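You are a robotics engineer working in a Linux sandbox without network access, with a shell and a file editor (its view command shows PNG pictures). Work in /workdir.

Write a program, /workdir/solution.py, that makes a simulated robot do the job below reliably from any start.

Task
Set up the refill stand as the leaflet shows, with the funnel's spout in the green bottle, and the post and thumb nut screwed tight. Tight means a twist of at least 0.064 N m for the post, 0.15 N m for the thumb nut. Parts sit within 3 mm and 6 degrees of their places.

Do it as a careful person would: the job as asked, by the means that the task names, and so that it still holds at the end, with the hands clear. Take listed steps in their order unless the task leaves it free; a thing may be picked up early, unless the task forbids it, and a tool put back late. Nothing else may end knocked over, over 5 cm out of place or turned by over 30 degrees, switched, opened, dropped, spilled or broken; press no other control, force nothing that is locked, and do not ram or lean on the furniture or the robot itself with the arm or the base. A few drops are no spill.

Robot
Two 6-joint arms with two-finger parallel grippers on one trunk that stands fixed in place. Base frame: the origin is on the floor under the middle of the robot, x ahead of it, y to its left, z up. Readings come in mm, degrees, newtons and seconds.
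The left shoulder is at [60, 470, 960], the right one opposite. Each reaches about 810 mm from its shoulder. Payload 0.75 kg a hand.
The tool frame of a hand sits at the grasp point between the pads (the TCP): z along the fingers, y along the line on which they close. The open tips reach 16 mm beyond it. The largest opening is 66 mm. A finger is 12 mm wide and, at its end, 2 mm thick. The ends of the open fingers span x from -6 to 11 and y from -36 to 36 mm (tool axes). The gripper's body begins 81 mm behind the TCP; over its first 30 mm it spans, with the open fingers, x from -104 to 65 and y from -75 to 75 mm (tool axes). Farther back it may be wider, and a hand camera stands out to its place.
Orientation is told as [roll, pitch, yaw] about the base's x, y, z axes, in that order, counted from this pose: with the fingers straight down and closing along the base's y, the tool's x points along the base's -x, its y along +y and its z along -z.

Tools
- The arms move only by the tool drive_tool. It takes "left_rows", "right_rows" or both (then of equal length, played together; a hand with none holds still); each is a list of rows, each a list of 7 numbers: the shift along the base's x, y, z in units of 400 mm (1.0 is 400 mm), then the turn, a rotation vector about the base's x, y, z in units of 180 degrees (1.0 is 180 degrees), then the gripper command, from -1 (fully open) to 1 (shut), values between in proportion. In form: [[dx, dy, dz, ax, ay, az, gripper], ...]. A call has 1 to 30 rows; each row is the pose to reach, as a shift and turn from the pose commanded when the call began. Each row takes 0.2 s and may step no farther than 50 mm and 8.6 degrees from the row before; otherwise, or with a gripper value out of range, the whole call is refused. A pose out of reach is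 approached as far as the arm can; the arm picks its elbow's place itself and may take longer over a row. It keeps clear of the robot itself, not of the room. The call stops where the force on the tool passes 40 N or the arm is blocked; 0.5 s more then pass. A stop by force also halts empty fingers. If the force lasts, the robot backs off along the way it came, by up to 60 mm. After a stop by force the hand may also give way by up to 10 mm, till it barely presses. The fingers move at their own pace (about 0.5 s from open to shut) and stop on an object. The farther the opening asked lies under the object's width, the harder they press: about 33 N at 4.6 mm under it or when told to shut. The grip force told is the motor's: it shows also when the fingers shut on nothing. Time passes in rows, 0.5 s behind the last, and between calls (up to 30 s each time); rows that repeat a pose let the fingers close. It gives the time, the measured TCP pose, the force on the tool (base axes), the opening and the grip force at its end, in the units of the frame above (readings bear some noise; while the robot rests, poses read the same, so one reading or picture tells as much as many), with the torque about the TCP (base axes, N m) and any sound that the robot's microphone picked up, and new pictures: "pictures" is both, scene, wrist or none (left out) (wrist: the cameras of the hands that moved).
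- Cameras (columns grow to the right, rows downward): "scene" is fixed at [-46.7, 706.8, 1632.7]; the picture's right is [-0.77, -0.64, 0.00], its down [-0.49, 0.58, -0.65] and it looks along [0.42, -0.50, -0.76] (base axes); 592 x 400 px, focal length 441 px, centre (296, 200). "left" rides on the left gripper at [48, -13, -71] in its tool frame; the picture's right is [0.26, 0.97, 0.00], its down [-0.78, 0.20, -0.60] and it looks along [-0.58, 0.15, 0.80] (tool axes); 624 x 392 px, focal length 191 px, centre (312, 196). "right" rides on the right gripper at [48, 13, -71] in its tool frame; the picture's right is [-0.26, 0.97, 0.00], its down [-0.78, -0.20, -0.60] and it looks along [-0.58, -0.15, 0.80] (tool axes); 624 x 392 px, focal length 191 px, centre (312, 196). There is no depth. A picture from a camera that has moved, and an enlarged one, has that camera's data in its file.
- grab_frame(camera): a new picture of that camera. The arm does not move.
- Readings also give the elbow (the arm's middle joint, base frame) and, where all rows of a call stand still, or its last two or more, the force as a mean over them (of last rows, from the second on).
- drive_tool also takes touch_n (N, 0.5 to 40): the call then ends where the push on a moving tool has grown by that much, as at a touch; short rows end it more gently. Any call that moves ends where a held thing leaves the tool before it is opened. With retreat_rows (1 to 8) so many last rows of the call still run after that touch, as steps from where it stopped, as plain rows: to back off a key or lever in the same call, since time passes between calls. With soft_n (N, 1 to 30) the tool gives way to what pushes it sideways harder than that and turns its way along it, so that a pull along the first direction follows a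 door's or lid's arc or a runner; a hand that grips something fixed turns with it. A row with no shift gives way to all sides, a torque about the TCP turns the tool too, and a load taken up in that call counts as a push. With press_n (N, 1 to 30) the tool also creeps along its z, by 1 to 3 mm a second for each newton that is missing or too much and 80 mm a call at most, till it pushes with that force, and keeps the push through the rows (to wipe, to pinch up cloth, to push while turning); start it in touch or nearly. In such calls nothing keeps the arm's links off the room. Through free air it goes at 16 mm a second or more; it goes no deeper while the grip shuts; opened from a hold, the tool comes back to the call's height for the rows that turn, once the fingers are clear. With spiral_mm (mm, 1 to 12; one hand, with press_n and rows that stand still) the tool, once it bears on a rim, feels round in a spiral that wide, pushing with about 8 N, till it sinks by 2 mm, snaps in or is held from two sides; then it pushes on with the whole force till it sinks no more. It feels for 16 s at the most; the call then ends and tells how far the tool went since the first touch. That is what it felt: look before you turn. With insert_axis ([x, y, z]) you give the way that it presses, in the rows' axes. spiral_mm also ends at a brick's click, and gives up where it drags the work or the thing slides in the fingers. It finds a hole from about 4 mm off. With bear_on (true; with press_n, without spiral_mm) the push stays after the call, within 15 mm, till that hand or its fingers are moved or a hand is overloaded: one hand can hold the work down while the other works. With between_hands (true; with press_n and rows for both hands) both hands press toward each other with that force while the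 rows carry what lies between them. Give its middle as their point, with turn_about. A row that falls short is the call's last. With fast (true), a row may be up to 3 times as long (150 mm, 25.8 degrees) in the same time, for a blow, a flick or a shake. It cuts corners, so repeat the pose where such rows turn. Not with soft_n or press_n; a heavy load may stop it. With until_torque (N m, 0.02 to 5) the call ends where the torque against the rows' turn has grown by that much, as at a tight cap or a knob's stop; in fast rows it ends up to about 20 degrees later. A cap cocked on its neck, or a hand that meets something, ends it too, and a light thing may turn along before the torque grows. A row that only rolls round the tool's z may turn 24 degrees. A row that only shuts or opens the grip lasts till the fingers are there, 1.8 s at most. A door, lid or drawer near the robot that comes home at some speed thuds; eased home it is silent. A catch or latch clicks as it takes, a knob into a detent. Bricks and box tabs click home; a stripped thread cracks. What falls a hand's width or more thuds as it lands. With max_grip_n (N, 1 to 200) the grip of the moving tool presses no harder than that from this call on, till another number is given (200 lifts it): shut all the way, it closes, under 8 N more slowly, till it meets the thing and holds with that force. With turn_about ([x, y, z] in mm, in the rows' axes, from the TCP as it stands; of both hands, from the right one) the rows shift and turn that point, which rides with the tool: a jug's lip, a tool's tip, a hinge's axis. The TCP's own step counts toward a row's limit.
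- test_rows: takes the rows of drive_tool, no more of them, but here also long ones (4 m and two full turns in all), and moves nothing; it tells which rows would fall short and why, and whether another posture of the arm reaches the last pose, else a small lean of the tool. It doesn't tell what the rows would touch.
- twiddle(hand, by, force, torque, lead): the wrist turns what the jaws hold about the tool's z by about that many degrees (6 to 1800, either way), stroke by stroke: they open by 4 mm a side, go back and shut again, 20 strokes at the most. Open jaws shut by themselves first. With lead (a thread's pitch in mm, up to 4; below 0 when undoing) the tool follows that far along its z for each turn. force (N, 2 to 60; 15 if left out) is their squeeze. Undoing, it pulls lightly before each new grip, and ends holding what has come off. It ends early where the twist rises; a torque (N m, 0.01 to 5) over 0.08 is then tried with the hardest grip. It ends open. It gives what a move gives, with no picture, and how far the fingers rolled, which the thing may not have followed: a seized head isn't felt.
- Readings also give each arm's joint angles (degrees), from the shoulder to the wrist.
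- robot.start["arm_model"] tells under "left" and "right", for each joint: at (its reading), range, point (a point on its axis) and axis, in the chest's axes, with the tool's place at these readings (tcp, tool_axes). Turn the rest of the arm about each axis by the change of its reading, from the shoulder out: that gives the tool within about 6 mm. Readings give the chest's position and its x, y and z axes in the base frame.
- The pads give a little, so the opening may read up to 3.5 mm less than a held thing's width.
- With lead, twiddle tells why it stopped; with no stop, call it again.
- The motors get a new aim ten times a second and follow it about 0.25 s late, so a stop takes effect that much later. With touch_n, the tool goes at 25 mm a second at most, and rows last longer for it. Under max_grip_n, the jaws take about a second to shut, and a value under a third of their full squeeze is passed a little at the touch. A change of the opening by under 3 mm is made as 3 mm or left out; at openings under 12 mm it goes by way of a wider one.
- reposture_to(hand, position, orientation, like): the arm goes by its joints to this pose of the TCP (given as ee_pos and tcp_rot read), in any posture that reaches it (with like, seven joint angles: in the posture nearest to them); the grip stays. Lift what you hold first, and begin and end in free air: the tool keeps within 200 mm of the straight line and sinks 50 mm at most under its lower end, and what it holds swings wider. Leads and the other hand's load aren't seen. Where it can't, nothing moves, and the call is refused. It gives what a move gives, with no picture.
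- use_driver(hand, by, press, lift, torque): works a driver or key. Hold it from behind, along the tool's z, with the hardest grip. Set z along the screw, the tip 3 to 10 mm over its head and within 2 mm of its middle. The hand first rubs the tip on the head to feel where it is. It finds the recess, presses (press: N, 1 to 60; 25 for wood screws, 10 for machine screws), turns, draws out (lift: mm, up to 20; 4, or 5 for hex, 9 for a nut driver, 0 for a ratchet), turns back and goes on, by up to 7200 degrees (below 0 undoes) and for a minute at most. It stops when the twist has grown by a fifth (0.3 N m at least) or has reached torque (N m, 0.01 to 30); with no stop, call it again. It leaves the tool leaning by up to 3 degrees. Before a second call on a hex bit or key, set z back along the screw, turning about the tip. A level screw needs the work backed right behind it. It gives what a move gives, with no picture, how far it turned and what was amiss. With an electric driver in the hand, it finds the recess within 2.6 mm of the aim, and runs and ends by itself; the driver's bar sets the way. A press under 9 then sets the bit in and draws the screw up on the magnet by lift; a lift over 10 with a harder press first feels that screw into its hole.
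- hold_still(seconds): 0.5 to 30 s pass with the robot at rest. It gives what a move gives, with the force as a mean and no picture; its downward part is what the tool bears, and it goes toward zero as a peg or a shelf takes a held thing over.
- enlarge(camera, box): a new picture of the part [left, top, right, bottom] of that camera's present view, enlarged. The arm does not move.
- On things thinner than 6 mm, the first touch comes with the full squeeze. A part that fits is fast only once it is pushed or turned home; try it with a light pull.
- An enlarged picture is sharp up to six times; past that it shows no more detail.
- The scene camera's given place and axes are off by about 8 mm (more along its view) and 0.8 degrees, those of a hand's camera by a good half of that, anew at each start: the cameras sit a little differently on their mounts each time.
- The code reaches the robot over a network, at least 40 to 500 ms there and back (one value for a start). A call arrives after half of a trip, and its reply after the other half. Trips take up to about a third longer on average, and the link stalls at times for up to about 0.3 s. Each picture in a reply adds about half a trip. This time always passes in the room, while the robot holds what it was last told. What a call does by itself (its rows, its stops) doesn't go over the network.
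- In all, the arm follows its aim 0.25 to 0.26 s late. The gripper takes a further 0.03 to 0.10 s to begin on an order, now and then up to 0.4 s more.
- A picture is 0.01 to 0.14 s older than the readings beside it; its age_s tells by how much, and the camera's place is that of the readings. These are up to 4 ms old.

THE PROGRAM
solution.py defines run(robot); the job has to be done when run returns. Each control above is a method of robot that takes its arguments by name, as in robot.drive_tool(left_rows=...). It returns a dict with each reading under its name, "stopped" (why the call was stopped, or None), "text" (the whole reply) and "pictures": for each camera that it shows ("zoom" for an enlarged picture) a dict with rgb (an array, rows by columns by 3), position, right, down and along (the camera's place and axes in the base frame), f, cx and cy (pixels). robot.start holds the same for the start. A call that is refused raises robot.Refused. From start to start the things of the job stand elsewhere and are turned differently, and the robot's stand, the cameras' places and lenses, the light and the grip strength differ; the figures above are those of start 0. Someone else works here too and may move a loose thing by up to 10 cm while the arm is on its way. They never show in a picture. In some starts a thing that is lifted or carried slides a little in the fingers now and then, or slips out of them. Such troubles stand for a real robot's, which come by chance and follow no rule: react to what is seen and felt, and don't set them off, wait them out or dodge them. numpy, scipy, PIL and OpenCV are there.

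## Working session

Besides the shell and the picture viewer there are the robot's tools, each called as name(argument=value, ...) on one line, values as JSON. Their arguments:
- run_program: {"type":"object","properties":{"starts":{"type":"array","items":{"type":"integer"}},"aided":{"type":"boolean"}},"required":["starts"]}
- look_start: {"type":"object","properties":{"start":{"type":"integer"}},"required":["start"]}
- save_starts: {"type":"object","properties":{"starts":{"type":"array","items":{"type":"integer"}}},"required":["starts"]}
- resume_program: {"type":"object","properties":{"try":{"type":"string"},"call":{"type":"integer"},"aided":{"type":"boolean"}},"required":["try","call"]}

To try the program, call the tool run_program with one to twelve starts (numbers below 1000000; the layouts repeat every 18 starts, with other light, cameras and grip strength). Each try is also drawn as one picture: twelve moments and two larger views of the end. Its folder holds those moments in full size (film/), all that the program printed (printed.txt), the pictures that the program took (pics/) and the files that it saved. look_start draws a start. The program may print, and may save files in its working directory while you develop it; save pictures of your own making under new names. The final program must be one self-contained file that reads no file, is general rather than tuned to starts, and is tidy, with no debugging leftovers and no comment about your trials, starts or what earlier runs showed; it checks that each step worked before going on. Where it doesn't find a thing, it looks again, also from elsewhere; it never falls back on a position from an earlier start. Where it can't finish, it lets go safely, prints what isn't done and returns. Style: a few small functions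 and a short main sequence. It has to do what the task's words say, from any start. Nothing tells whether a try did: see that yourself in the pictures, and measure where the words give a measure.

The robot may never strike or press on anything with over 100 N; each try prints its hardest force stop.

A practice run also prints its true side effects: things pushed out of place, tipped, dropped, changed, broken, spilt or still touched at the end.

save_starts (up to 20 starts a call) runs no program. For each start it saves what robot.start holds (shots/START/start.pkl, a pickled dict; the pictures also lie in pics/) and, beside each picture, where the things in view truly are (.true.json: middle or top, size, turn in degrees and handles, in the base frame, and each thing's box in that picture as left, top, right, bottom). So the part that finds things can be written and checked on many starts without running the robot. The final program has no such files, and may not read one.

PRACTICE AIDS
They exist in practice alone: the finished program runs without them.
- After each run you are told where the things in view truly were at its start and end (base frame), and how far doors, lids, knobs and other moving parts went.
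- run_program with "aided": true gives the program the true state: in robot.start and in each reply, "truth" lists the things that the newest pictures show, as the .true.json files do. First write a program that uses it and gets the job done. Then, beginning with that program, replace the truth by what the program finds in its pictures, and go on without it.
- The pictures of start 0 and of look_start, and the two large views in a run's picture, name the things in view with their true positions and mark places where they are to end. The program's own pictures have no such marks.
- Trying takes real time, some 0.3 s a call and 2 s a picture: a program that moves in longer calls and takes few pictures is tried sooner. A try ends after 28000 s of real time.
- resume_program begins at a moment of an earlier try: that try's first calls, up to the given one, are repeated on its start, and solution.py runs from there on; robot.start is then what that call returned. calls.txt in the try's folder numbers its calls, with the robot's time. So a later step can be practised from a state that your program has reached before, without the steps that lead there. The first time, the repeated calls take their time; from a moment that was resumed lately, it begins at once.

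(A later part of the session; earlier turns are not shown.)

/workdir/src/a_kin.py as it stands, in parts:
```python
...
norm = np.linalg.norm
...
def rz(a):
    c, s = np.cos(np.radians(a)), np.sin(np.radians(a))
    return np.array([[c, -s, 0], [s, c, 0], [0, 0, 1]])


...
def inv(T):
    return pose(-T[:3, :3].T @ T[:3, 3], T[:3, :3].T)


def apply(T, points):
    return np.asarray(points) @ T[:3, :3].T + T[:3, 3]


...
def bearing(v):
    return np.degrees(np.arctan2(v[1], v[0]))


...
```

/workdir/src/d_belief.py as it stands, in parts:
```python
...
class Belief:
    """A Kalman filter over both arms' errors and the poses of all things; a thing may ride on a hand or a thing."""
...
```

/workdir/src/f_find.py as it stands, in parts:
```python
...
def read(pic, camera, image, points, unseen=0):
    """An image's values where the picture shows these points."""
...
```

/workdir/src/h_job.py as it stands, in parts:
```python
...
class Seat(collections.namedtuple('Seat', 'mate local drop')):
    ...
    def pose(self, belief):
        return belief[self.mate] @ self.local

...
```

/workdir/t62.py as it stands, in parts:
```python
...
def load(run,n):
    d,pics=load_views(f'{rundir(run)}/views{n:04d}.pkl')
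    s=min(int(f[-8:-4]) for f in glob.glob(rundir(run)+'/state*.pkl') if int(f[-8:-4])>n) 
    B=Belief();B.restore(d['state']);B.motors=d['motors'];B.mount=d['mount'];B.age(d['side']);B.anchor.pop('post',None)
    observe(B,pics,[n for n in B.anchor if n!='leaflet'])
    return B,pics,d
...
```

run_program(starts=[154,155,156,157,158,159,160,161,162,163,164,165], aided=true)

```text
start 154: the program ran to its end; ended at 1432 s after 922 calls; force stops 0; side effects: none; picture: runs/053_start154/film.png
truly, at the start (base frame, mm): stand foot middle [343.0, -21.0, 765.0], turned 15.0 degrees; spacer sleeve middle [421.0, -332.0, 815.0], turned -87.0 degrees; ring arm middle [345.0, -280.0, 771.0], turned -87.0 degrees; bottle cup middle [249.0, 330.0, 768.0], turned -94.0 degrees; refill bottle middle [352.0, 340.0, 802.0], turned -177.0 degrees; funnel middle [415.0, 158.0, 792.0], turned -30.0 degrees; strainer middle [294.0, 185.0, 766.0], turned -35.0 degrees; funnel lid middle [308.0, 268.0, 770.0], turned -94.0 degrees; post middle [416.0, -232.0, 839.0], turned -87.0 degrees; thumb nut middle [275.0, -214.0, 763.0], turned -10.0 degrees; post board middle [353.0, -280.0, 775.0], turned -87.0 degrees; funnel board middle [312.0, 267.0, 781.0], turned -94.0 degrees; refill stand leaflet middle [597.0, 216.0, 883.0], turned -93.0 degrees; crumpled wet wipe middle [594.0, -176.0, 762.0], its own corners [[528.0, -137.0, 778.0], [560.0, -213.0, 753.0], [630.0, -230.0, 770.0], [619.0, -133.0, 753.0]], 54% lying open; fresh wet wipe middle [640.0, -291.0, 760.0], its own corners [[564.0, -272.0, 760.0], [565.0, -310.0, 760.0], [715.0, -310.0, 760.0], [714.0, -272.0, 760.0]], 65% lying open; pack of wet wipes middle [640.0, -292.0, 759.0]
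truly, at the end (base frame, mm): stand foot middle [337.0, -29.0, 765.0], turned 45.0 degrees; spacer sleeve middle [302.0, -64.0, 825.0], turned -161.0 degrees; ring arm middle [333.0, -34.0, 899.0], turned 44.0 degrees; bottle cup middle [357.0, -10.0, 772.0], turned 156.0 degrees; refill bottle middle [357.0, -10.0, 810.0], turned -174.0 degrees; funnel middle [359.0, -10.0, 886.0], turned -107.0 degrees; strainer middle [359.0, -11.0, 928.0], turned -129.0 degrees; funnel lid middle [359.0, -11.0, 946.0], turned 177.0 degrees; post middle [302.0, -64.0, 849.0], turned -146.0 degrees; thumb nut middle [302.0, -64.0, 921.0], turned 162.0 degrees; post board middle [352.0, -280.0, 775.0], turned -88.0 degrees; funnel board middle [312.0, 267.0, 781.0], turned -94.0 degrees
The stand is set up.

start 155: the program ran to its end; ended at 1457 s after 869 calls; force stops 0; side effects: none; picture: runs/053_start155/film.png
truly, at the start (base frame, mm): stand foot middle [392.0, -102.0, 765.0], turned 153.0 degrees; spacer sleeve middle [409.0, -439.0, 815.0], turned -89.0 degrees; ring arm middle [287.0, -303.0, 771.0], turned -150.0 degrees; bottle cup middle [286.0, 213.0, 768.0], turned -117.0 degrees; refill bottle middle [412.0, 193.0, 802.0], turned 23.0 degrees; funnel middle [465.0, 121.0, 772.0], turned -82.0 degrees; strainer middle [246.0, 56.0, 766.0], turned -73.0 degrees; funnel lid middle [343.0, 100.0, 770.0], turned 10.0 degrees; post middle [408.0, -339.0, 839.0], turned -89.0 degrees; thumb nut middle [456.0, -386.0, 761.0], turned -113.0 degrees; funnel board middle [320.0, 126.0, 781.0], turned -85.0 degrees; post board middle [343.0, -385.0, 775.0], turned -89.0 degrees; refill stand leaflet middle [610.0, 52.0, 883.0], turned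 -89.0 degrees; crumpled wet wipe middle [594.0, -276.0, 762.0], its own corners [[528.0, -237.0, 778.0], [560.0, -313.0, 753.0], [630.0, -330.0, 770.0], [619.0, -233.0, 753.0]], 54% lying open; fresh wet wipe middle [640.0, -391.0, 760.0], its own corners [[564.0, -372.0, 760.0], [565.0, -410.0, 760.0], [715.0, -410.0, 760.0], [714.0, -372.0, 760.0]], 65% lying open; pack of wet wipes middle [640.0, -392.0, 759.0]
truly, at the end (base frame, mm): stand foot middle [394.0, -107.0, 765.0], turned 150.0 degrees; spacer sleeve middle [438.0, -132.0, 825.0], turned -29.0 degrees; ring arm middle [400.0, -111.0, 899.0], turned 150.0 degrees; bottle cup middle [370.0, -94.0, 772.0], turned -29.0 degrees; refill bottle middle [370.0, -94.0, 810.0], turned 17.0 degrees; funnel middle [370.0, -94.0, 886.0], turned -178.0 degrees; strainer middle [370.0, -94.0, 928.0], turned -10.0 degrees; funnel lid middle [370.0, -94.0, 946.0], turned -73.0 degrees; thumb nut middle [437.0, -132.0, 921.0], turned -165.0 degrees; post board middle [345.0, -388.0, 775.0], turned -90.0 degrees
Trying again: the right arm was stopped.
The stand is set up.

start 156: the program ran to its end; ended at 1795 s after 1049 calls; force stops 0; side effects: none; picture: runs/053_start156/film.png
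truly, at the start (base frame, mm): stand foot middle [434.0, -105.0, 765.0], turned -158.0 degrees; spacer sleeve middle [478.0, -406.0, 815.0], turned -102.0 degrees; ring arm middle [418.0, -336.0, 771.0], turned -102.0 degrees; bottle cup middle [352.0, 227.0, 768.0], turned -85.0 degrees; refill bottle middle [465.0, 273.0, 802.0], turned 30.0 degrees; funnel middle [510.0, 165.0, 798.0], turned -63.0 degrees; strainer middle [408.0, 70.0, 766.0], turned 128.0 degrees; funnel lid middle [421.0, 175.0, 770.0], turned -85.0 degrees; post middle [499.0, -309.0, 839.0], turned -102.0 degrees; thumb nut middle [338.0, -347.0, 763.0], turned -129.0 degrees; post board middle [426.0, -338.0, 775.0], turned -102.0 degrees; funnel board middle [425.0, 175.0, 781.0], turned -85.0 degrees; crumpled wet wipe middle [694.0, -226.0, 762.0], its own corners [[628.0, -187.0, 778.0], [660.0, -263.0, 753.0], [730.0, -280.0, 770.0], [719.0, -183.0, 753.0]], 54% lying open
truly, at the end (base frame, mm): stand foot middle [386.0, -120.0, 765.0], turned 176.0 degrees; spacer sleeve middle [436.0, -123.0, 825.0], turned -31.0 degrees; ring arm middle [392.0, -121.0, 899.0], turned 177.0 degrees; bottle cup middle [358.0, -119.0, 772.0], turned 165.0 degrees; refill bottle middle [357.0, -120.0, 810.0], turned -43.0 degrees; funnel middle [359.0, -119.0, 886.0], turned 11.0 degrees; strainer middle [359.0, -119.0, 928.0], turned -173.0 degrees; funnel lid middle [359.0, -119.0, 946.0], turned 142.0 degrees; post middle [435.0, -123.0, 849.0], turned 13.0 degrees; thumb nut middle [435.0, -123.0, 921.0], turned 18.0 degrees; post board middle [426.0, -338.0, 775.0], turned -102.0 degrees; funnel board middle [425.0, 175.0, 781.0], turned -85.0 degrees
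truly, parts that move: spray bottle trigger turns from 0 (shut) to 20 (open) degrees: -0 at the start, -0 to -0 on the way, -0 at the end
Trying again: the right arm was stopped.
The stand is set up.

start 157: the program ran to its end; ended at 1670 s after 1180 calls; force stops 0; side effects: none; picture: runs/053_start157/film.png
truly, at the start (base frame, mm): stand foot middle [477.0, -136.0, 765.0], turned -70.0 degrees; spacer sleeve middle [511.0, -402.0, 815.0], turned -85.0 degrees; ring arm middle [444.0, -447.0, 771.0], turned 101.0 degrees; bottle cup middle [383.0, 210.0, 768.0], turned 119.0 degrees; refill bottle middle [604.0, 197.0, 769.0], turned 103.0 degrees; funnel middle [547.0, 23.0, 798.0], turned 141.0 degrees; strainer middle [456.0, 12.0, 766.0], turned -26.0 degrees; funnel lid middle [476.0, 111.0, 770.0], turned 84.0 degrees; post middle [501.0, -303.0, 839.0], turned -85.0 degrees; thumb nut middle [377.0, -461.0, 761.0], turned -39.0 degrees; funnel board middle [452.0, 121.0, 781.0], turned -89.0 degrees; post board middle [441.0, -354.0, 775.0], turned -85.0 degrees; refill stand leaflet middle [737.0, 95.0, 883.0], turned -97.0 degrees; crumpled wet wipe middle [694.0, -276.0, 762.0], its own corners [[628.0, -237.0, 778.0], [660.0, -313.0, 753.0], [730.0, -330.0, 770.0], [719.0, -233.0, 753.0]], 54% lying open
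truly, at the end (base frame, mm): stand foot middle [398.0, -113.0, 765.0], turned 59.0 degrees; spacer sleeve middle [372.0, -155.0, 825.0], turned 60.0 degrees; ring arm middle [395.0, -118.0, 899.0], turned 58.0 degrees; bottle cup middle [413.0, -88.0, 772.0], turned 167.0 degrees; refill bottle middle [412.0, -87.0, 810.0], turned 85.0 degrees; funnel middle [413.0, -89.0, 886.0], turned 14.0 degrees; strainer middle [413.0, -88.0, 928.0], turned -33.0 degrees; funnel lid middle [412.0, -88.0, 946.0], turned -9.0 degrees; post middle [372.0, -155.0, 849.0], turned 33.0 degrees; thumb nut middle [372.0, -155.0, 921.0], turned -67.0 degrees; post board middle [441.0, -354.0, 775.0], turned -85.0 degrees
truly, parts that move: foot talc flip lid turns from 0 (shut) to 150 (open) degrees: -0 at the start, -0 to -0 on the way, -0 at the end
Trying again: the foot is not where it was.
The stand is set up.

start 158: the program ran to its end; ended at 1399 s after 988 calls; force stops 0; side effects: none; picture: runs/053_start158/film.png
truly, at the start (base frame, mm): stand foot middle [426.0, -71.0, 765.0], turned -89.0 degrees; spacer sleeve middle [398.0, -397.0, 815.0], turned -94.0 degrees; ring arm middle [327.0, -257.0, 771.0], turned 22.0 degrees; bottle cup middle [266.0, 199.0, 768.0], turned -74.0 degrees; refill bottle middle [412.0, 262.0, 802.0], turned -107.0 degrees; funnel middle [464.0, 108.0, 798.0], turned -170.0 degrees; strainer middle [372.0, 83.0, 766.0], turned 66.0 degrees; funnel lid middle [344.0, 161.0, 770.0], turned -74.0 degrees; post middle [405.0, -298.0, 839.0], turned -94.0 degrees; thumb nut middle [448.0, -319.0, 762.0], turned 169.0 degrees; funnel board middle [347.0, 162.0, 781.0], turned -74.0 degrees; post board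 middle [337.0, -338.0, 775.0], turned -94.0 degrees; refill stand leaflet middle [626.0, 133.0, 883.0], turned -87.0 degrees; crumpled wet wipe middle [594.0, -226.0, 762.0], its own corners [[528.0, -187.0, 778.0], [560.0, -263.0, 753.0], [630.0, -280.0, 770.0], [619.0, -183.0, 753.0]], 54% lying open; fresh wet wipe middle [640.0, -341.0, 760.0], its own corners [[564.0, -322.0, 760.0], [565.0, -360.0, 760.0], [715.0, -360.0, 760.0], [714.0, -322.0, 760.0]], 65% lying open; pack of wet wipes middle [640.0, -342.0, 759.0]
truly, at the end (base frame, mm): stand foot middle [358.0, -155.0, 765.0], turned 172.0 degrees; spacer sleeve middle [407.0, -161.0, 825.0], turned 22.0 degrees; ring arm middle [364.0, -156.0, 899.0], turned 173.0 degrees; bottle cup middle [330.0, -152.0, 772.0], turned -60.0 degrees; refill bottle middle [330.0, -152.0, 810.0], turned -74.0 degrees; funnel middle [330.0, -152.0, 886.0], turned 148.0 degrees; strainer middle [329.0, -152.0, 928.0], turned 9.0 degrees; funnel lid middle [329.0, -151.0, 946.0], turned -172.0 degrees; post middle [407.0, -162.0, 849.0], turned 122.0 degrees; thumb nut middle [407.0, -161.0, 921.0], turned 169.0 degrees; post board middle [336.0, -338.0, 775.0], turned -94.0 degrees; funnel board middle [347.0, 162.0, 781.0], turned -74.0 degrees
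truly, parts that move: foot talc flip lid turns from 0 (shut) to 150 (open) degrees: -0 at the start, -0 to -0 on the way, -0 at the end
Trying again: the right arm was stopped.
The stand is set up.

start 159: the program ran to its end; ended at 1129 s after 897 calls; force stops 0; side effects: none; picture: runs/053_start159/film.png
truly, at the start (base frame, mm): stand foot middle [389.0, 40.0, 765.0], turned 19.0 degrees; spacer sleeve middle [420.0, -274.0, 815.0], turned -82.0 degrees; ring arm middle [359.0, -191.0, 771.0], turned -82.0 degrees; bottle cup middle [300.0, 332.0, 768.0], turned -98.0 degrees; refill bottle middle [424.0, 348.0, 802.0], turned 23.0 degrees; funnel middle [468.0, 206.0, 771.0], turned 119.0 degrees; strainer middle [281.0, 165.0, 766.0], turned -76.0 degrees; funnel lid middle [380.0, 267.0, 770.0], turned -102.0 degrees; post middle [406.0, -175.0, 839.0], turned -82.0 degrees; thumb nut middle [359.0, -294.0, 763.0], turned -44.0 degrees; funnel board middle [359.0, 264.0, 781.0], turned -98.0 degrees; post board middle [348.0, -228.0, 775.0], turned -82.0 degrees; refill stand leaflet middle [645.0, 198.0, 883.0], turned -93.0 degrees; crumpled wet wipe middle [594.0, -126.0, 762.0], its own corners [[528.0, -87.0, 778.0], [560.0, -163.0, 753.0], [630.0, -180.0, 770.0], [619.0, -83.0, 753.0]], 54% lying open; fresh wet wipe middle [640.0, -241.0, 760.0], its own corners [[564.0, -222.0, 760.0], [565.0, -260.0, 760.0], [715.0, -260.0, 760.0], [714.0, -222.0, 760.0]], 65% lying open; pack of wet wipes middle [640.0, -242.0, 759.0]
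truly, at the end (base frame, mm): stand foot middle [377.0, -10.0, 765.0], turned 43.0 degrees; spacer sleeve middle [341.0, -44.0, 825.0], turned 32.0 degrees; ring arm middle [372.0, -15.0, 899.0], turned 42.0 degrees; bottle cup middle [397.0, 8.0, 772.0], turned 104.0 degrees; refill bottle middle [398.0, 8.0, 810.0], turned -33.0 degrees; funnel middle [398.0, 8.0, 886.0], turned 19.0 degrees; strainer middle [399.0, 8.0, 928.0], turned -138.0 degrees; funnel lid middle [399.0, 8.0, 946.0], turned -12.0 degrees; post middle [340.0, -44.0, 849.0], turned 153.0 degrees; thumb nut middle [340.0, -44.0, 921.0], turned 66.0 degrees; funnel board middle [357.0, 265.0, 781.0], turned -99.0 degrees; post board middle [348.0, -228.0, 775.0], turned -82.0 degrees
The stand is set up.

start 160: the program ran to its end; ended at 1340 s after 962 calls; force stops 0; side effects: none; picture: runs/053_start160/film.png
truly, at the start (base frame, mm): stand foot middle [378.0, -69.0, 765.0], turned 17.0 degrees; spacer sleeve middle [417.0, -333.0, 815.0], turned -90.0 degrees; ring arm middle [352.0, -247.0, 771.0], turned -91.0 degrees; bottle cup middle [331.0, 291.0, 766.0], turned 8.0 degrees; refill bottle middle [421.0, 15.0, 780.0], turned -165.0 degrees; funnel middle [271.0, 170.0, 798.0], turned -2.0 degrees; strainer middle [295.0, 59.0, 765.0], turned -109.0 degrees; funnel lid middle [423.0, 258.0, 770.0], turned 71.0 degrees; post middle [416.0, -233.0, 839.0], turned -90.0 degrees; thumb nut middle [341.0, -342.0, 763.0], turned -27.0 degrees; post board middle [352.0, -279.0, 775.0], turned -90.0 degrees; funnel board middle [350.0, 175.0, 781.0], turned -90.0 degrees; crumpled wet wipe middle [594.0, -226.0, 762.0], its own corners [[528.0, -187.0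, 778.0], [560.0, -263.0, 753.0], [630.0, -280.0, 770.0], [619.0, -183.0, 753.0]], 54% lying open; refill stand leaflet middle [663.0, 68.0, 883.0], turned -90.0 degrees
truly, at the end (base frame, mm): stand foot middle [362.0, -56.0, 765.0], turned 49.0 degrees; spacer sleeve middle [329.0, -94.0, 825.0], turned -131.0 degrees; ring arm middle [358.0, -61.0, 899.0], turned 49.0 degrees; bottle cup middle [381.0, -35.0, 772.0], turned 70.0 degrees; refill bottle middle [380.0, -34.0, 810.0], turned 92.0 degrees; funnel middle [381.0, -35.0, 886.0], turned -73.0 degrees; strainer middle [381.0, -35.0, 928.0], turned 7.0 degrees; funnel lid middle [382.0, -35.0, 946.0], turned 124.0 degrees; post middle [329.0, -94.0, 849.0], turned -27.0 degrees; thumb nut middle [329.0, -93.0, 921.0], turned 101.0 degrees; post board middle [351.0, -279.0, 775.0], turned -90.0 degrees; funnel board middle [350.0, 175.0, 781.0], turned -90.0 degrees
The stand is set up.

start 161: the program ran to its end; ended at 1364 s after 988 calls; force stops 0; side effects: none; picture: runs/053_start161/film.png
truly, at the start (base frame, mm): stand foot middle [436.0, -14.0, 765.0], turned -23.0 degrees; spacer sleeve middle [448.0, -311.0, 815.0], turned -99.0 degrees; ring arm middle [315.0, -341.0, 770.0], turned -29.0 degrees; bottle cup middle [323.0, 316.0, 768.0], turned 81.0 degrees; refill bottle middle [459.0, 305.0, 802.0], turned -105.0 degrees; funnel middle [507.0, 165.0, 770.0], turned -106.0 degrees; strainer middle [352.0, 115.0, 766.0], turned 110.0 degrees; funnel lid middle [378.0, 225.0, 770.0], turned -88.0 degrees; post middle [464.0, -213.0, 839.0], turned -99.0 degrees; thumb nut middle [512.0, -189.0, 762.0], turned -86.0 degrees; post board middle [392.0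, -247.0, 775.0], turned -99.0 degrees; funnel board middle [382.0, 225.0, 781.0], turned -88.0 degrees; refill stand leaflet middle [692.0, 123.0, 883.0], turned -91.0 degrees; crumpled wet wipe middle [644.0, -176.0, 762.0], its own corners [[578.0, -137.0, 778.0], [610.0, -213.0, 753.0], [680.0, -230.0, 770.0], [669.0, -133.0, 753.0]], 54% lying open
truly, at the end (base frame, mm): stand foot middle [407.0, -17.0, 765.0], turned 50.0 degrees; spacer sleeve middle [375.0, -56.0, 825.0], turned -44.0 degrees; ring arm middle [403.0, -22.0, 899.0], turned 49.0 degrees; bottle cup middle [426.0, 4.0, 772.0], turned 128.0 degrees; refill bottle middle [427.0, 4.0, 810.0], turned 140.0 degrees; funnel middle [426.0, 4.0, 886.0], turned -142.0 degrees; strainer middle [427.0, 5.0, 928.0], turned 91.0 degrees; funnel lid middle [427.0, 5.0, 946.0], turned -127.0 degrees; post middle [375.0, -55.0, 849.0], turned 0.0 degrees; thumb nut middle [375.0, -55.0, 921.0], turned -135.0 degrees; post board middle [392.0, -247.0, 775.0], turned -99.0 degrees; funnel board middle [380.0, 226.0, 781.0], turned -88.0 degrees
The stand is set up.

start 162: the program ran to its end; ended at 1270 s after 968 calls; force stops 0; side effects: none; picture: runs/053_start162/film.png
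truly, at the start (base frame, mm): stand foot middle [476.0, -77.0, 765.0], turned -34.0 degrees; spacer sleeve middle [511.0, -396.0, 815.0], turned -101.0 degrees; ring arm middle [440.0, -267.0, 771.0], turned -13.0 degrees; bottle cup middle [358.0, 284.0, 767.0], turned 124.0 degrees; refill bottle middle [444.0, 252.0, 802.0], turned 10.0 degrees; funnel middle [495.0, 86.0, 798.0], turned 38.0 degrees; strainer middle [523.0, 261.0, 766.0], turned 59.0 degrees; funnel lid middle [364.0, 83.0, 770.0], turned -75.0 degrees; post middle [531.0, -298.0, 839.0], turned -101.0 degrees; thumb nut middle [350.0, -367.0, 763.0], turned 123.0 degrees; post board middle [458.0, -330.0, 775.0], turned -101.0 degrees; funnel board middle [446.0, 177.0, 781.0], turned -85.0 degrees
truly, at the end (base frame, mm): stand foot middle [433.0, -72.0, 765.0], turned 46.0 degrees; spacer sleeve middle [398.0, -108.0, 825.0], turned 38.0 degrees; ring arm middle [428.0, -77.0, 899.0], turned 46.0 degrees; bottle cup middle [452.0, -53.0, 772.0], turned 164.0 degrees; refill bottle middle [453.0, -53.0, 810.0], turned -154.0 degrees; funnel middle [452.0, -53.0, 886.0], turned 70.0 degrees; strainer middle [452.0, -53.0, 928.0], turned -37.0 degrees; funnel lid middle [452.0, -52.0, 946.0], turned -4.0 degrees; post middle [398.0, -108.0, 849.0], turned -7.0 degrees; thumb nut middle [398.0, -108.0, 921.0], turned -82.0 degrees; post board middle [458.0, -330.0, 775.0], turned -101.0 degrees
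truly, parts that move: hand lotion flip lid turns from 0 (shut) to 150 (open) degrees: -0 at the start, -0 to -0 on the way, -0 at the end
The stand is set up.

start 163: the program ran to its end; ended at 1345 s after 935 calls; force stops 0; side effects: none; picture: runs/053_start163/film.png
truly, at the start (base frame, mm): stand foot middle [484.0, -81.0, 765.0], turned 158.0 degrees; spacer sleeve middle [516.0, -389.0, 815.0], turned -99.0 degrees; ring arm middle [444.0, -339.0, 771.0], turned -93.0 degrees; bottle cup middle [371.0, 215.0, 768.0], turned -91.0 degrees; refill bottle middle [480.0, 250.0, 802.0], turned 12.0 degrees; funnel middle [546.0, 91.0, 792.0], turned 68.0 degrees; strainer middle [540.0, 174.0, 766.0], turned 171.0 degrees; funnel lid middle [433.0, 156.0, 770.0], turned -91.0 degrees; post middle [532.0, -290.0, 839.0], turned -99.0 degrees; thumb nut middle [378.0, -223.0, 763.0], turned -72.0 degrees; post board middle [461.0, -324.0, 775.0], turned -99.0 degrees; funnel board middle [437.0, 155.0, 781.0], turned -91.0 degrees; crumpled wet wipe middle [694.0, -226.0, 762.0], its own corners [[628.0, -187.0, 778.0], [660.0, -263.0, 753.0], [730.0, -280.0, 770.0], [719.0, -183.0, 753.0]], 54% lying open; refill stand leaflet middle [729.0, 152.0, 883.0], turned -96.0 degrees
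truly, at the end (base frame, mm): stand foot middle [427.0, -118.0, 765.0], turned 130.0 degrees; spacer sleeve middle [459.0, -156.0, 825.0], turned 96.0 degrees; ring arm middle [431.0, -123.0, 899.0], turned 130.0 degrees; bottle cup middle [409.0, -97.0, 772.0], turned -72.0 degrees; refill bottle middle [408.0, -97.0, 810.0], turned -101.0 degrees; funnel middle [408.0, -96.0, 886.0], turned -19.0 degrees; strainer middle [408.0, -96.0, 928.0], turned -165.0 degrees; funnel lid middle [408.0, -95.0, 946.0], turned 158.0 degrees; thumb nut middle [459.0, -156.0, 921.0], turned -24.0 degrees; post board middle [461.0, -324.0, 775.0], turned -99.0 degrees
truly, parts that move: night lotion flip lid turns from 0 (shut) to 150 (open) degrees: -0 at the start, -0 to -0 on the way, -0 at the end; elbow rub flip lid turns from 0 (shut) to 150 (open) degrees: -0 at the start, -0 to -0 on the way, -0 at the end; hand lotion flip lid turns from 0 (shut) to 150 (open) degrees: -0 at the start, -0 to -0 on the way, -0 at the end
The stand is set up.

start 164: the program ran to its end; ended at 1321 s after 890 calls; force stops 0; side effects: none; picture: runs/053_start164/film.png
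truly, at the start (base frame, mm): stand foot middle [392.0, -19.0, 765.0], turned -180.0 degrees; spacer sleeve middle [480.0, -275.0, 815.0], turned -87.0 degrees; ring arm middle [342.0, -280.0, 771.0], turned 99.0 degrees; bottle cup middle [326.0, 374.0, 768.0], turned -87.0 degrees; refill bottle middle [400.0, 364.0, 802.0], turned -177.0 degrees; funnel middle [472.0, 256.0, 798.0], turned 82.0 degrees; strainer middle [317.0, 188.0, 766.0], turned -34.0 degrees; funnel lid middle [483.0, 159.0, 769.0], turned -29.0 degrees; post middle [476.0, -175.0, 839.0], turned -87.0 degrees; thumb nut middle [316.0, -175.0, 763.0], turned -110.0 degrees; post board middle [413.0, -223.0, 775.0], turned -87.0 degrees; funnel board middle [377.0, 273.0, 781.0], turned -93.0 degrees; crumpled wet wipe middle [644.0, -126.0, 762.0], its own corners [[578.0, -87.0, 778.0], [610.0, -163.0, 753.0], [680.0, -180.0, 770.0], [669.0, -83.0, 753.0]], 54% lying open
truly, at the end (base frame, mm): stand foot middle [345.0, -57.0, 765.0], turned 163.0 degrees; spacer sleeve middle [393.0, -71.0, 825.0], turned 76.0 degrees; ring arm middle [351.0, -59.0, 899.0], turned 163.0 degrees; bottle cup middle [318.0, -49.0, 772.0], turned 163.0 degrees; refill bottle middle [318.0, -50.0, 810.0], turned 178.0 degrees; funnel middle [319.0, -49.0, 886.0], turned -56.0 degrees; strainer middle [319.0, -49.0, 928.0], turned -3.0 degrees; funnel lid middle [319.0, -48.0, 946.0], turned 28.0 degrees; post middle [393.0, -71.0, 849.0], turned 175.0 degrees; thumb nut middle [393.0, -71.0, 921.0], turned 63.0 degrees; funnel board middle [377.0, 273.0, 781.0], turned -93.0 degrees; post board middle [412.0, -225.0, 775.0], turned -87.0 degrees
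truly, parts that move: elbow rub flip lid turns from 0 (shut) to 150 (open) degrees: -0 at the start, -0 to -0 on the way, -0 at the end; night lotion flip lid turns from 0 (shut) to 150 (open) degrees: -0 at the start, -0 to -0 on the way, -0 at the end; hand lotion flip lid turns from 0 (shut) to 150 (open) degrees: -0 at the start, -0 to -0 on the way, -0 at the end
The stand is set up.

start 165: the program ran to its end; ended at 1129 s after 830 calls; force stops 0; side effects: none; picture: runs/053_start165/film.png
truly, at the start (base frame, mm): stand foot middle [296.0, -90.0, 765.0], turned 168.0 degrees; spacer sleeve middle [363.0, -364.0, 815.0], turned -84.0 degrees; ring arm middle [285.0, -246.0, 771.0], turned 82.0 degrees; bottle cup middle [247.0, 281.0, 767.0], turned -167.0 degrees; refill bottle middle [326.0, 208.0, 802.0], turned -74.0 degrees; funnel middle [362.0, 78.0, 798.0], turned -116.0 degrees; strainer middle [267.0, 83.0, 766.0], turned 137.0 degrees; funnel lid middle [241.0, 194.0, 770.0], turned 82.0 degrees; post middle [352.0, -265.0, 839.0], turned -84.0 degrees; thumb nut middle [272.0, -406.0, 763.0], turned 124.0 degrees; post board middle [292.0, -317.0, 775.0], turned -84.0 degrees; crumpled wet wipe middle [544.0, -226.0, 762.0], its own corners [[478.0, -187.0, 778.0], [510.0, -263.0, 753.0], [580.0, -280.0, 770.0], [569.0, -183.0, 753.0]], 54% lying open; funnel board middle [280.0, 171.0, 781.0], turned -84.0 degrees; fresh wet wipe middle [589.0, -341.0, 760.0], its own corners [[514.0, -323.0, 760.0], [514.0, -360.0, 760.0], [664.0, -360.0, 760.0], [664.0, -322.0, 760.0]], 65% lying open; pack of wet wipes middle [590.0, -342.0, 759.0]; plastic basket middle [623.0, -294.0, 788.0], turned -90.0 degrees
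truly, at the end (base frame, mm): stand foot middle [298.0, -96.0, 765.0], turned 164.0 degrees; spacer sleeve middle [347.0, -110.0, 825.0], turned -40.0 degrees; ring arm middle [305.0, -97.0, 899.0], turned 163.0 degrees; bottle cup middle [271.0, -89.0, 772.0], turned -57.0 degrees; refill bottle middle [271.0, -90.0, 810.0], turned -114.0 degrees; funnel middle [272.0, -88.0, 886.0], turned 125.0 degrees; strainer middle [272.0, -88.0, 928.0], turned 9.0 degrees; funnel lid middle [273.0, -88.0, 946.0], turned -123.0 degrees; post middle [346.0, -110.0, 849.0], turned 176.0 degrees; thumb nut middle [346.0, -110.0, 921.0], turned 34.0 degrees; post board middle [292.0, -317.0, 775.0], turned -84.0 degrees; funnel board middle [280.0, 171.0, 781.0], turned -84.0 degrees
truly, parts that move: foot talc flip lid turns from 0 (shut) to 150 (open) degrees: -0 at the start, -0 to -0 on the way, -0 at the end
The stand is set up.
```

```bash
cd /workdir && export OMP_NUM_THREADS=1 && for s in $(seq 154 165); do echo "== $s"; grep -ah "TROUBLE\|STOPPED\|SOUND\|LIFT AGAIN\|FLIPPED" runs/053_start$s/log.txt | cut -c1-130; echo -n "  ring: "; grep -a "ring miss" runs/053_start$s/log.txt | awk '{printf "%s ",$NF}'; echo; grep -a "twist" runs/053_start$s/log.txt | cut -c1-150; done
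```

```text
== 154
  ring: -0.83 0.08 -0.08 -0.21 -0.20 -0.06 -0.03 0.30 0.35 0.55 
[235 389s 810r] twist [0.   0.04 0.07 0.11 0.04 0.08 0.11 0.06 0.   0.12 0.12 0.06]
[279 442s 870r] twist [0.   0.12 0.11 0.1  0.04 0.09 0.08 0.08 0.05 0.12 0.06 0.07]
[751 1160s 2044r] twist [0.   0.33 0.21]
== 155
[424 708s 1252r] STOPPED drive_tool stopped in row 5 (right hand): the held thing left the tool; the commanded pose is now the mea
[425 709s 1253r] TROUBLE the right arm was stopped None
  ring: 0.13 0.62 0.05 -0.33 -0.39 -0.31 -0.56 -0.62 0.39 0.50 
[180 316s 735r] twist [0.   0.11 0.09 0.12 0.02 0.1  0.15 0.07 0.06 0.16 0.12 0.09]
[226 376s 804r] twist [0.   0.12 0.14 0.12 0.08 0.11 0.13 0.08 0.12 0.13 0.14 0.09]
[707 1152s 2140r] twist [0.   0.12 0.18 0.19 0.23 0.18 0.27 0.29]
== 156
[309 546s 969r] STOPPED drive_tool stopped in row 4 (right hand): the held thing left the tool; the commanded pose is now the meas
[310 547s 970r] TROUBLE the right arm was stopped None
  ring: -1.67 0.22 0.24 0.32 0.36 0.17 0.15 0.30 0.13 0.26 
[240 439s 839r] twist [0.   0.07 0.07 0.15 0.11 0.05 0.06 0.13 0.08 0.07 0.13 0.1 ]
[286 502s 903r] twist [0.   0.13 0.08 0.08 0.08 0.09 0.05 0.08 0.11 0.08 0.08 0.11]
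[876 1481s 2534r] twist [0.   0.09 0.29 0.38]
== 157
[985 1398s 2444r] TROUBLE the foot is not where it was foot
  ring: -1.67 0.07 0.29 -0.01 -0.21 -0.24 -0.32 -0.11 -0.04 -0.01 
[357 519s 947r] twist [0.   0.11 0.12 0.12 0.09 0.11 0.12 0.07 0.12 0.13 0.08 0.08]
[401 567s 1002r] twist [0.   0.12 0.15 0.15 0.09 0.16 0.15 0.1  0.12 0.2  0.07 0.15]
[949 1342s 2374r] twist [0.   0.1  0.14 0.17 0.24 0.24 0.27]
== 158
[596 858s 1457r] STOPPED drive_tool stopped in row 5 (right hand): the held thing left the tool; the commanded pose is now the mea
[597 859s 1458r] TROUBLE the right arm was stopped None
  ring: 0.96 -0.56 -0.62 0.09 0.32 0.24 0.17 0.04 -0.31 -0.08 
[312 459s 908r] twist [0.   0.1  0.06 0.06 0.08 0.06 0.09 0.11 0.1  0.08 0.11 0.07]
[354 504s 960r] twist [0.   0.11 0.05 0.06 0.1  0.08 0.03 0.14 0.05 0.03 0.1  0.11]
[827 1160s 2045r] twist [0.   0.13 0.3  0.33]
== 159
  ring: 0.40 0.36 0.27 0.21 0.17 0.17 0.20 0.12 -0.00 -0.08 
[233 321s 713r] twist [0.   0.1  0.12 0.11 0.08 0.04 0.16 0.08 0.07 0.2  0.11 0.06]
[279 364s 769r] twist [0.   0.09 0.13 0.14 0.08 0.13 0.16 0.09 0.1  0.14 0.08 0.08]
[730 915s 1704r] twist [0.   0.1  0.17 0.17 0.18 0.04 0.18 0.21 0.21 0.24 0.27]
== 160
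  ring: -0.66 0.07 0.12 0.24 0.23 0.31 0.27 0.53 0.54 0.54 
[274 412s 881r] twist [0.   0.12 0.15 0.12 0.06 0.13 0.14 0.08 0.11 0.12 0.05 0.12]
[320 462s 936r] twist [0.   0.12 0.14 0.1  0.08 0.13 0.06 0.07 0.1  0.14 0.09 0.13]
[797 1094s 2007r] twist [0.   0.39 0.2 ]
== 161
  ring: 1.09 -0.17 -0.27 -0.29 -0.89 0.08 -0.10 -0.20 -0.36 -0.43 
[277 415s 850r] twist [0.   0.09 0.1  0.13 0.13 0.11 0.08 0.11 0.1  0.06 0.1  0.1 ]
[323 464s 905r] twist [0.   0.07 0.13 0.16 0.13 0.07 0.1  0.1  0.14 0.08 0.1  0.11]
[816 1117s 2197r] twist [0.   0.13 0.14 0.21 0.17 0.24 0.24 0.26]
== 162
  ring: -0.42 -0.29 -0.29 -0.29 -0.32 -0.44 -0.46 -0.85 0.05 0.21 
[303 424s 861r] twist [0.   0.11 0.13 0.07 0.12 0.1  0.09 0.08 0.14 0.1  0.1  0.11]
[349 470s 913r] twist [0.   0.14 0.08 0.08 0.09 0.15 0.08 0.1  0.14 0.08 0.08 0.13]
[804 1046s 1938r] twist [0.   0.11 0.16 0.15 0.17 0.23 0.21 0.26 0.28]
== 163
  ring: 0.09 0.21 0.32 0.42 0.52 0.54 0.44 0.31 0.35 0.37 
[244 367s 788r] twist [0.   0.14 0.09 0.14 0.11 0.09 0.09 0.15 0.14 0.08 0.15 0.11]
[286 414s 843r] twist [0.   0.09 0.14 0.11 0.12 0.06 0.14 0.13 0.07 0.08 0.14 0.11]
[750 1067s 1950r] twist [0.   0.09 0.11 0.29 0.44]
== 164
  ring: 0.87 -0.11 -0.17 -0.06 -0.29 -0.44 -0.37 -0.81 0.25 0.26 
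[206 333s 750r] twist [0.   0.05 0.08 0.11 0.11 0.11 0.06 0.08 0.13 0.04 0.03 0.11]
[252 388s 814r] twist [0.   0.11 0.07 0.05 0.09 0.1  0.07 0.08 0.18 0.08 0.08 0.14]
[723 1062s 1972r] twist [0.   0.2  0.22 0.24 0.23 0.3 ]
== 165
  ring: 1.48 0.24 -0.01 0.01 -0.04 -0.18 -0.16 -0.27 -0.75 -0.78 
[171 254s 670r] twist [0.   0.09 0.16 0.13 0.09 0.1  0.16 0.1  0.08 0.18 0.13 0.1 ]
[214 299s 726r] twist [0.   0.11 0.09 0.15 0.06 0.12 0.11 0.1  0.11 0.16 0.13 0.11]
[638 851s 1728r] twist [0.   0.14 0.22 0.21 0.24 0.21 0.3 ]
```

```bash
cd /workdir && export OMP_NUM_THREADS=1 && cat > t84.py <<'EOF'
from dev import *
import re
rows=[]
for d in sorted(glob.glob('runs/04[0-9]_start*')+glob.glob('runs/05[0-9]_start*')):
    try: L=open(d+'/log.txt',errors='ignore').read()
    except: continue
    if 'CHECKPOINT inspect' not in L: continue
    vs=sorted(glob.glob(d+'/views*.pkl'))
    t=pickle.load(open(vs[-1],'rb'))['truth']
    if not all(n in t for n in('foot','ring arm','lid','funnel')): continue
    st=pickle.load(open(sorted(glob.glob(d+'/state*.pkl'))[-1],'rb'));B=Belief();B.__dict__.update(st['belief'])
    m=[float(x) for x in re.findall(r'ring miss (\S+)',L)]
    F=pose(t['foot']['centre'],rz(t['foot']['yaw']));loc={n:apply(inv(F),t[n]['centre'])[:2]-[x,0] for n,x in(('thumb nut',-50),('ring arm',-6.5),('cup',28),('funnel',28),('strainer',28),('lid',28))}
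    dy=(t['ring arm']['yaw']-t['foot']['yaw']+180)%360-180
    bel={n:(inv(B['foot'])@B[n])[:2,3]-[28,0] for n in('funnel','lid')}
    end=bearing((inv(B['foot'])@B['ring arm'])[:,0])
    rows.append((m[-1],end,dy,*loc['thumb nut'],*loc['ring arm'],*loc['funnel'],*loc['lid'],*bel['lid'],t['funnel']['tilt'] or 0))
    print(d[5:],'miss %.2f end %.2f true %d'%rows[-1][:3],'nut',loc['thumb nut'].round(1),'ring',loc['ring arm'].round(1),'funnel',loc['funnel'].round(1),'lid',loc['lid'].round(1),'%.1f'%norm(loc['lid']),'bel',bel['lid'].round(1),t['funnel']['tilt'])
R=np.array(rows);print(len(R));print('mean',R.mean(0));print('sd',R.std(0));print('miss-true sd',(R[:,0]-R[:,2]).std(),(R[:,1]-R[:,2]).std())
EOF
python3 t84.py | tail -52
```

```text
042_start104 miss -0.16 end -0.07 true 0 nut [ 0.7 -0.1] ring [0.4 0.4] funnel [ 0.2 -0.1] lid [-0.8 -0.2] 0.8 bel [-0.9  0.4] 0
042_start107 miss -0.26 end -0.37 true -1 nut [-0.2  0.2] ring [-0.6  0.1] funnel [-0.4 -1.2] lid [-1.2 -1.9] 2.2 bel [-1.4 -1.5] 0
042_start108 miss 0.14 end -0.02 true 0 nut [ 0.4 -0.2] ring [ 0.1 -0.4] funnel [-0.4 -0.7] lid [-0.3  0.7] 0.8 bel [-0.3  1.5] 0
042_start114 miss 0.54 end 0.39 true 0 nut [-0.   0.1] ring [-0.5  0.9] funnel [-1.   0.5] lid [-2.   0.5] 2.1 bel [-2.3  1.4] 0
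042_start115 miss 0.08 end 0.02 true 0 nut [0.4 0.3] ring [0.1 0.5] funnel [ 0.  -0.4] lid [-1.4 -0.1] 1.4 bel [-1.7  0.4] 0
042_start116 miss -0.12 end 0.10 true 1 nut [ 0.4 -0.6] ring [ 0.9 -0.4] funnel [-0.3 -0.2] lid [-1.  -0.9] 1.4 bel [-1.4 -0.9] 0
042_start117 miss -0.02 end -0.04 true 0 nut [-0.2  0.2] ring [-0.6  0.1] funnel [ 0.3 -0.5] lid [ 0.3 -0.5] 0.6 bel [ 0.4 -0.3] 0
044_start118 miss 0.27 end 0.29 true 0 nut [ 0.5 -0.9] ring [ 0.8 -0.1] funnel [ 1.  -0.2] lid [1.7 0.5] 1.8 bel [0.6 0.7] 0
044_start119 miss -0.57 end -0.86 true -1 nut [-0.1 -0.3] ring [-0.2 -0.3] funnel [-0.2 -0.6] lid [-1.6 -0.2] 1.6 bel [-1.  -1.1] 0
044_start120 miss -0.61 end -0.55 true -1 nut [ 0.2 -0.5] ring [ 0.4 -0.2] funnel [ 0.6 -0.5] lid [ 0.8 -1.5] 1.7 bel [ 0.2 -1. ] 0
044_start121 miss -0.40 end -0.52 true -1 nut [ 0.8 -0. ] ring [ 0.2 -0.6] funnel [ 1.  -1.3] lid [ 1.4 -2.2] 2.6 bel [ 0.4 -1.6] 0
044_start122 miss -0.87 end -0.36 true 1 nut [-0.2 -0.3] ring [0.4 0.4] funnel [-0.   1.9] lid [-1.1  2.8] 3.0 bel [-0.   0.9] 0
044_start123 miss -0.11 end 0.01 true 0 nut [-0.2 -0.4] ring [-0.6  0.2] funnel [-0.4 -0.3] lid [ 0.3 -1. ] 1.0 bel [-0.3 -1.5] 0
044_start124 miss -0.02 end -0.01 true 0 nut [-0.3 -0. ] ring [-0.6  0.5] funnel [-1.1 -0.5] lid [-1.2 -1.9] 2.2 bel [-1.3 -0.7] 0
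044_start125 miss 0.26 end 0.25 true 0 nut [-0.2  0.5] ring [0.2 1. ] funnel [0.4 1.3] lid [-0.3  0.7] 0.8 bel [-0.5  0.4] 0
044_start126 miss -0.00 end -0.04 true 0 nut [ 0.5 -0.6] ring [ 0.1 -0.6] funnel [0.3 0.9] lid [1.  1.6] 1.9 bel [-0.1  2.3] 0
044_start127 miss 0.05 end -0.07 true 0 nut [ 0.3 -0.8] ring [ 0.1 -0.3] funnel [-1.1 -0.5] lid [ 0.3 -0.6] 0.6 bel [ 0.4 -0.6] 0
044_start128 miss 0.10 end -0.13 true 0 nut [-0.3  0.3] ring [0.2 0.2] funnel [-1.1  0.9] lid [-1.1  0.9] 1.4 bel [-0.5  0.1] 0
049_start133 miss -0.01 end -0.07 true 0 nut [0.5 0. ] ring [-0.6  0. ] funnel [-0.4 -0.7] lid [0.3 0. ] 0.3 bel [-0.6  1. ] 0
049_start136 miss -0.26 end -0.38 true 0 nut [0.5 0.3] ring [ 0.1 -0.5] funnel [ 0.3 -1. ] lid [ 1.6 -2.4] 2.9 bel [ 0.1 -1.9] 0
049_start137 miss -0.01 end -0.24 true 0 nut [ 0.1 -0.2] ring [-0.7  0.1] funnel [-1.4 -0.6] lid [ 0.  -0.9] 0.9 bel [ 0.1 -1.3] 0
049_start139 miss -0.02 end -0.16 true -1 nut [ 0.  -0.1] ring [0.1 0.2] funnel [-0.8  0.5] lid [-1.6 -0.1] 1.6 bel [-1.4  1.5] 0
049_start140 miss -0.67 end -0.69 true -1 nut [-0.2 -0.3] ring [-0.5 -0.7] funnel [-0.8 -0.2] lid [ 0.2 -0.1] 0.2 bel [ 0.5 -1. ] 0
049_start141 miss -0.11 end -0.37 true -1 nut [ 0.5 -0.3] ring [ 0.2 -0.9] funnel [ 0.4 -1.8] lid [1.  0.3] 1.0 bel [0.8 0.2] 0
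050_start142 miss 0.38 end 0.25 true 0 nut [-0.2  0.2] ring [0.1 0.8] funnel [ 0.3 -0.5] lid [-0.4 -1.2] 1.3 bel [-0.3 -0.3] 0
050_start143 miss 0.01 end 0.13 true 0 nut [-0.2  0.2] ring [-0.6  0.1] funnel [-1.1 -0.5] lid [-1.1  0.9] 1.5 bel [-0.8  0.5] 0
050_start144 miss 0.08 end 0.01 true -1 nut [0.6 0.8] ring [0.1 0.4] funnel [-0.8 -0.5] lid [ 0.6 -0.7] 0.9 bel [-0.4  0.5] 0
050_start145 miss 0.28 end 0.10 true 0 nut [-0.4 -0.3] ring [0.1 0. ] funnel [-0.4  0.8] lid [0.3 1.6] 1.6 bel [0.5 0.7] 0
050_start146 miss 0.41 end 0.68 true 2 nut [ 0.6 -0. ] ring [0.3 1.3] funnel [-0.1  2.4] lid [-0.2  3.4] 3.4 bel [-0.4  1.7] 0
050_start147 miss 0.31 end 0.40 true 1 nut [ 0.8 -0.9] ring [0.2 0.5] funnel [0.6 1. ] lid [0.4 1.9] 2.0 bel [0. 1.] 0
050_start148 miss -0.15 end -0.28 true -1 nut [-0.2  1. ] ring [-0.6  0.2] funnel [-0.5 -1.7] lid [-0.5 -1.7] 1.7 bel [-0.3 -0.4] 0
050_start149 miss 0.25 end 0.09 true 0 nut [-0.6 -0.1] ring [-0.6  0.1] funnel [ 0.3 -0.4] lid [ 1.1 -1.6] 1.9 bel [-0.1 -0.3] 0
050_start150 miss 0.24 end 0.13 true 0 nut [0.  0.9] ring [-0.5  0.1] funnel [-1.  -0.5] lid [-1.  -1.5] 1.8 bel [-1.5 -0.7] 0
050_start151 miss -0.18 end -0.31 true 0 nut [-0.2 -0.4] ring [ 0.1 -0.5] funnel [-0.5 -1.7] lid [ 0.2 -2.4] 2.4 bel [-0.3 -1.4] 0
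050_start152 miss 0.12 end 0.49 true 1 nut [-0.3  0. ] ring [0.1 0.3] funnel [-0.4  1.2] lid [-0.5  2.6] 2.7 bel [-0.6  1.9] 0
050_start153 miss 0.43 end 0.38 true 0 nut [-0.9  0.4] ring [-0.6  0.2] funnel [-0.4 -0.3] lid [ 0.3 -1. ] 1.0 bel [-0.1 -1.5] 0
053_start154 miss 0.55 end 0.45 true -1 nut [0.5 0. ] ring [ 0.1 -0.7] funnel [ 1.  -2.1] lid [ 0.3 -2.8] 2.8 bel [-0.4 -2.4] 0
053_start155 miss 0.50 end 0.22 true 0 nut [0.3 0.2] ring [-0.7  0.5] funnel [-0.7  0.7] lid [-0.7  0.7] 1.0 bel [-0.5 -0.5] 0
053_start156 miss 0.26 end 0.15 true 1 nut [ 0.9 -0.4] ring [0.4 0.6] funnel [-1.   0.9] lid [-1.   0.9] 1.3 bel [-1.   0.7] 0
053_start157 miss -0.01 end -0.09 true -1 nut [0.6 0.7] ring [ 0.7 -0. ] funnel [ 0.3 -0.5] lid [0.6 0.9] 1.1 bel [-1.3  0.6] 0
053_start158 miss -0.08 end 0.34 true 1 nut [ 0.6 -0.9] ring [0.4 0.2] funnel [0.1 0.9] lid [1.3 0.1] 1.3 bel [-0.5 -0.4] 0
053_start159 miss -0.08 end -0.10 true -1 nut [-0.2  0.4] ring [-0.6 -0.2] funnel [-0.4 -1.2] lid [ 0.4 -1.8] 1.9 bel [ 0.4 -1.4] 0
053_start160 miss 0.54 end 0.41 true 0 nut [0.4 0.6] ring [ 0.1 -0.3] funnel [ 0.3 -0.6] lid [ 1.  -1.3] 1.6 bel [ 1.1 -0.6] 0
053_start161 miss -0.43 end -0.47 true -1 nut [0.3 0.1] ring [ 0.1 -0.1] funnel [ 0.3 -1.1] lid [ 1.7 -1.2] 2.1 bel [1.7 0.7] 0
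053_start162 miss 0.21 end -0.07 true 0 nut [-0.2  0.2] ring [-0.6  0.1] funnel [-1.1 -0.5] lid [-0.4  0.2] 0.5 bel [-0.6  1.4] 0
053_start163 miss 0.37 end 0.23 true 0 nut [ 0.3 -0.1] ring [0.1 0.1] funnel [1.1 0.4] lid [ 1.8 -0.2] 1.8 bel [1.  0.2] 0
053_start164 miss 0.26 end 0.02 true 0 nut [ 0.  -0.6] ring [0.2 0.2] funnel [-0.8 -0. ] lid [-0.5 -1. ] 1.1 bel [-0.3 -1.2] 0
053_start165 miss -0.78 end -0.56 true -1 nut [0.  0.2] ring [-0.5 -1. ] funnel [-0.8 -0.5] lid [-1.8 -0.8] 1.9 bel [-0.9 -1. ] 0
49
mean [ 0.01 -0.03 -0.12  0.14 -0.03 -0.05  0.05 -0.23 -0.2  -0.07 -0.3  -0.34 -0.12  0.  ]
sd [0.34 0.33 0.69 0.42 0.45 0.42 0.47 0.64 0.93 0.99 1.4  0.78 1.11 0.  ]
miss-true sd 0.6525582884821265 0.5485528199540923
```

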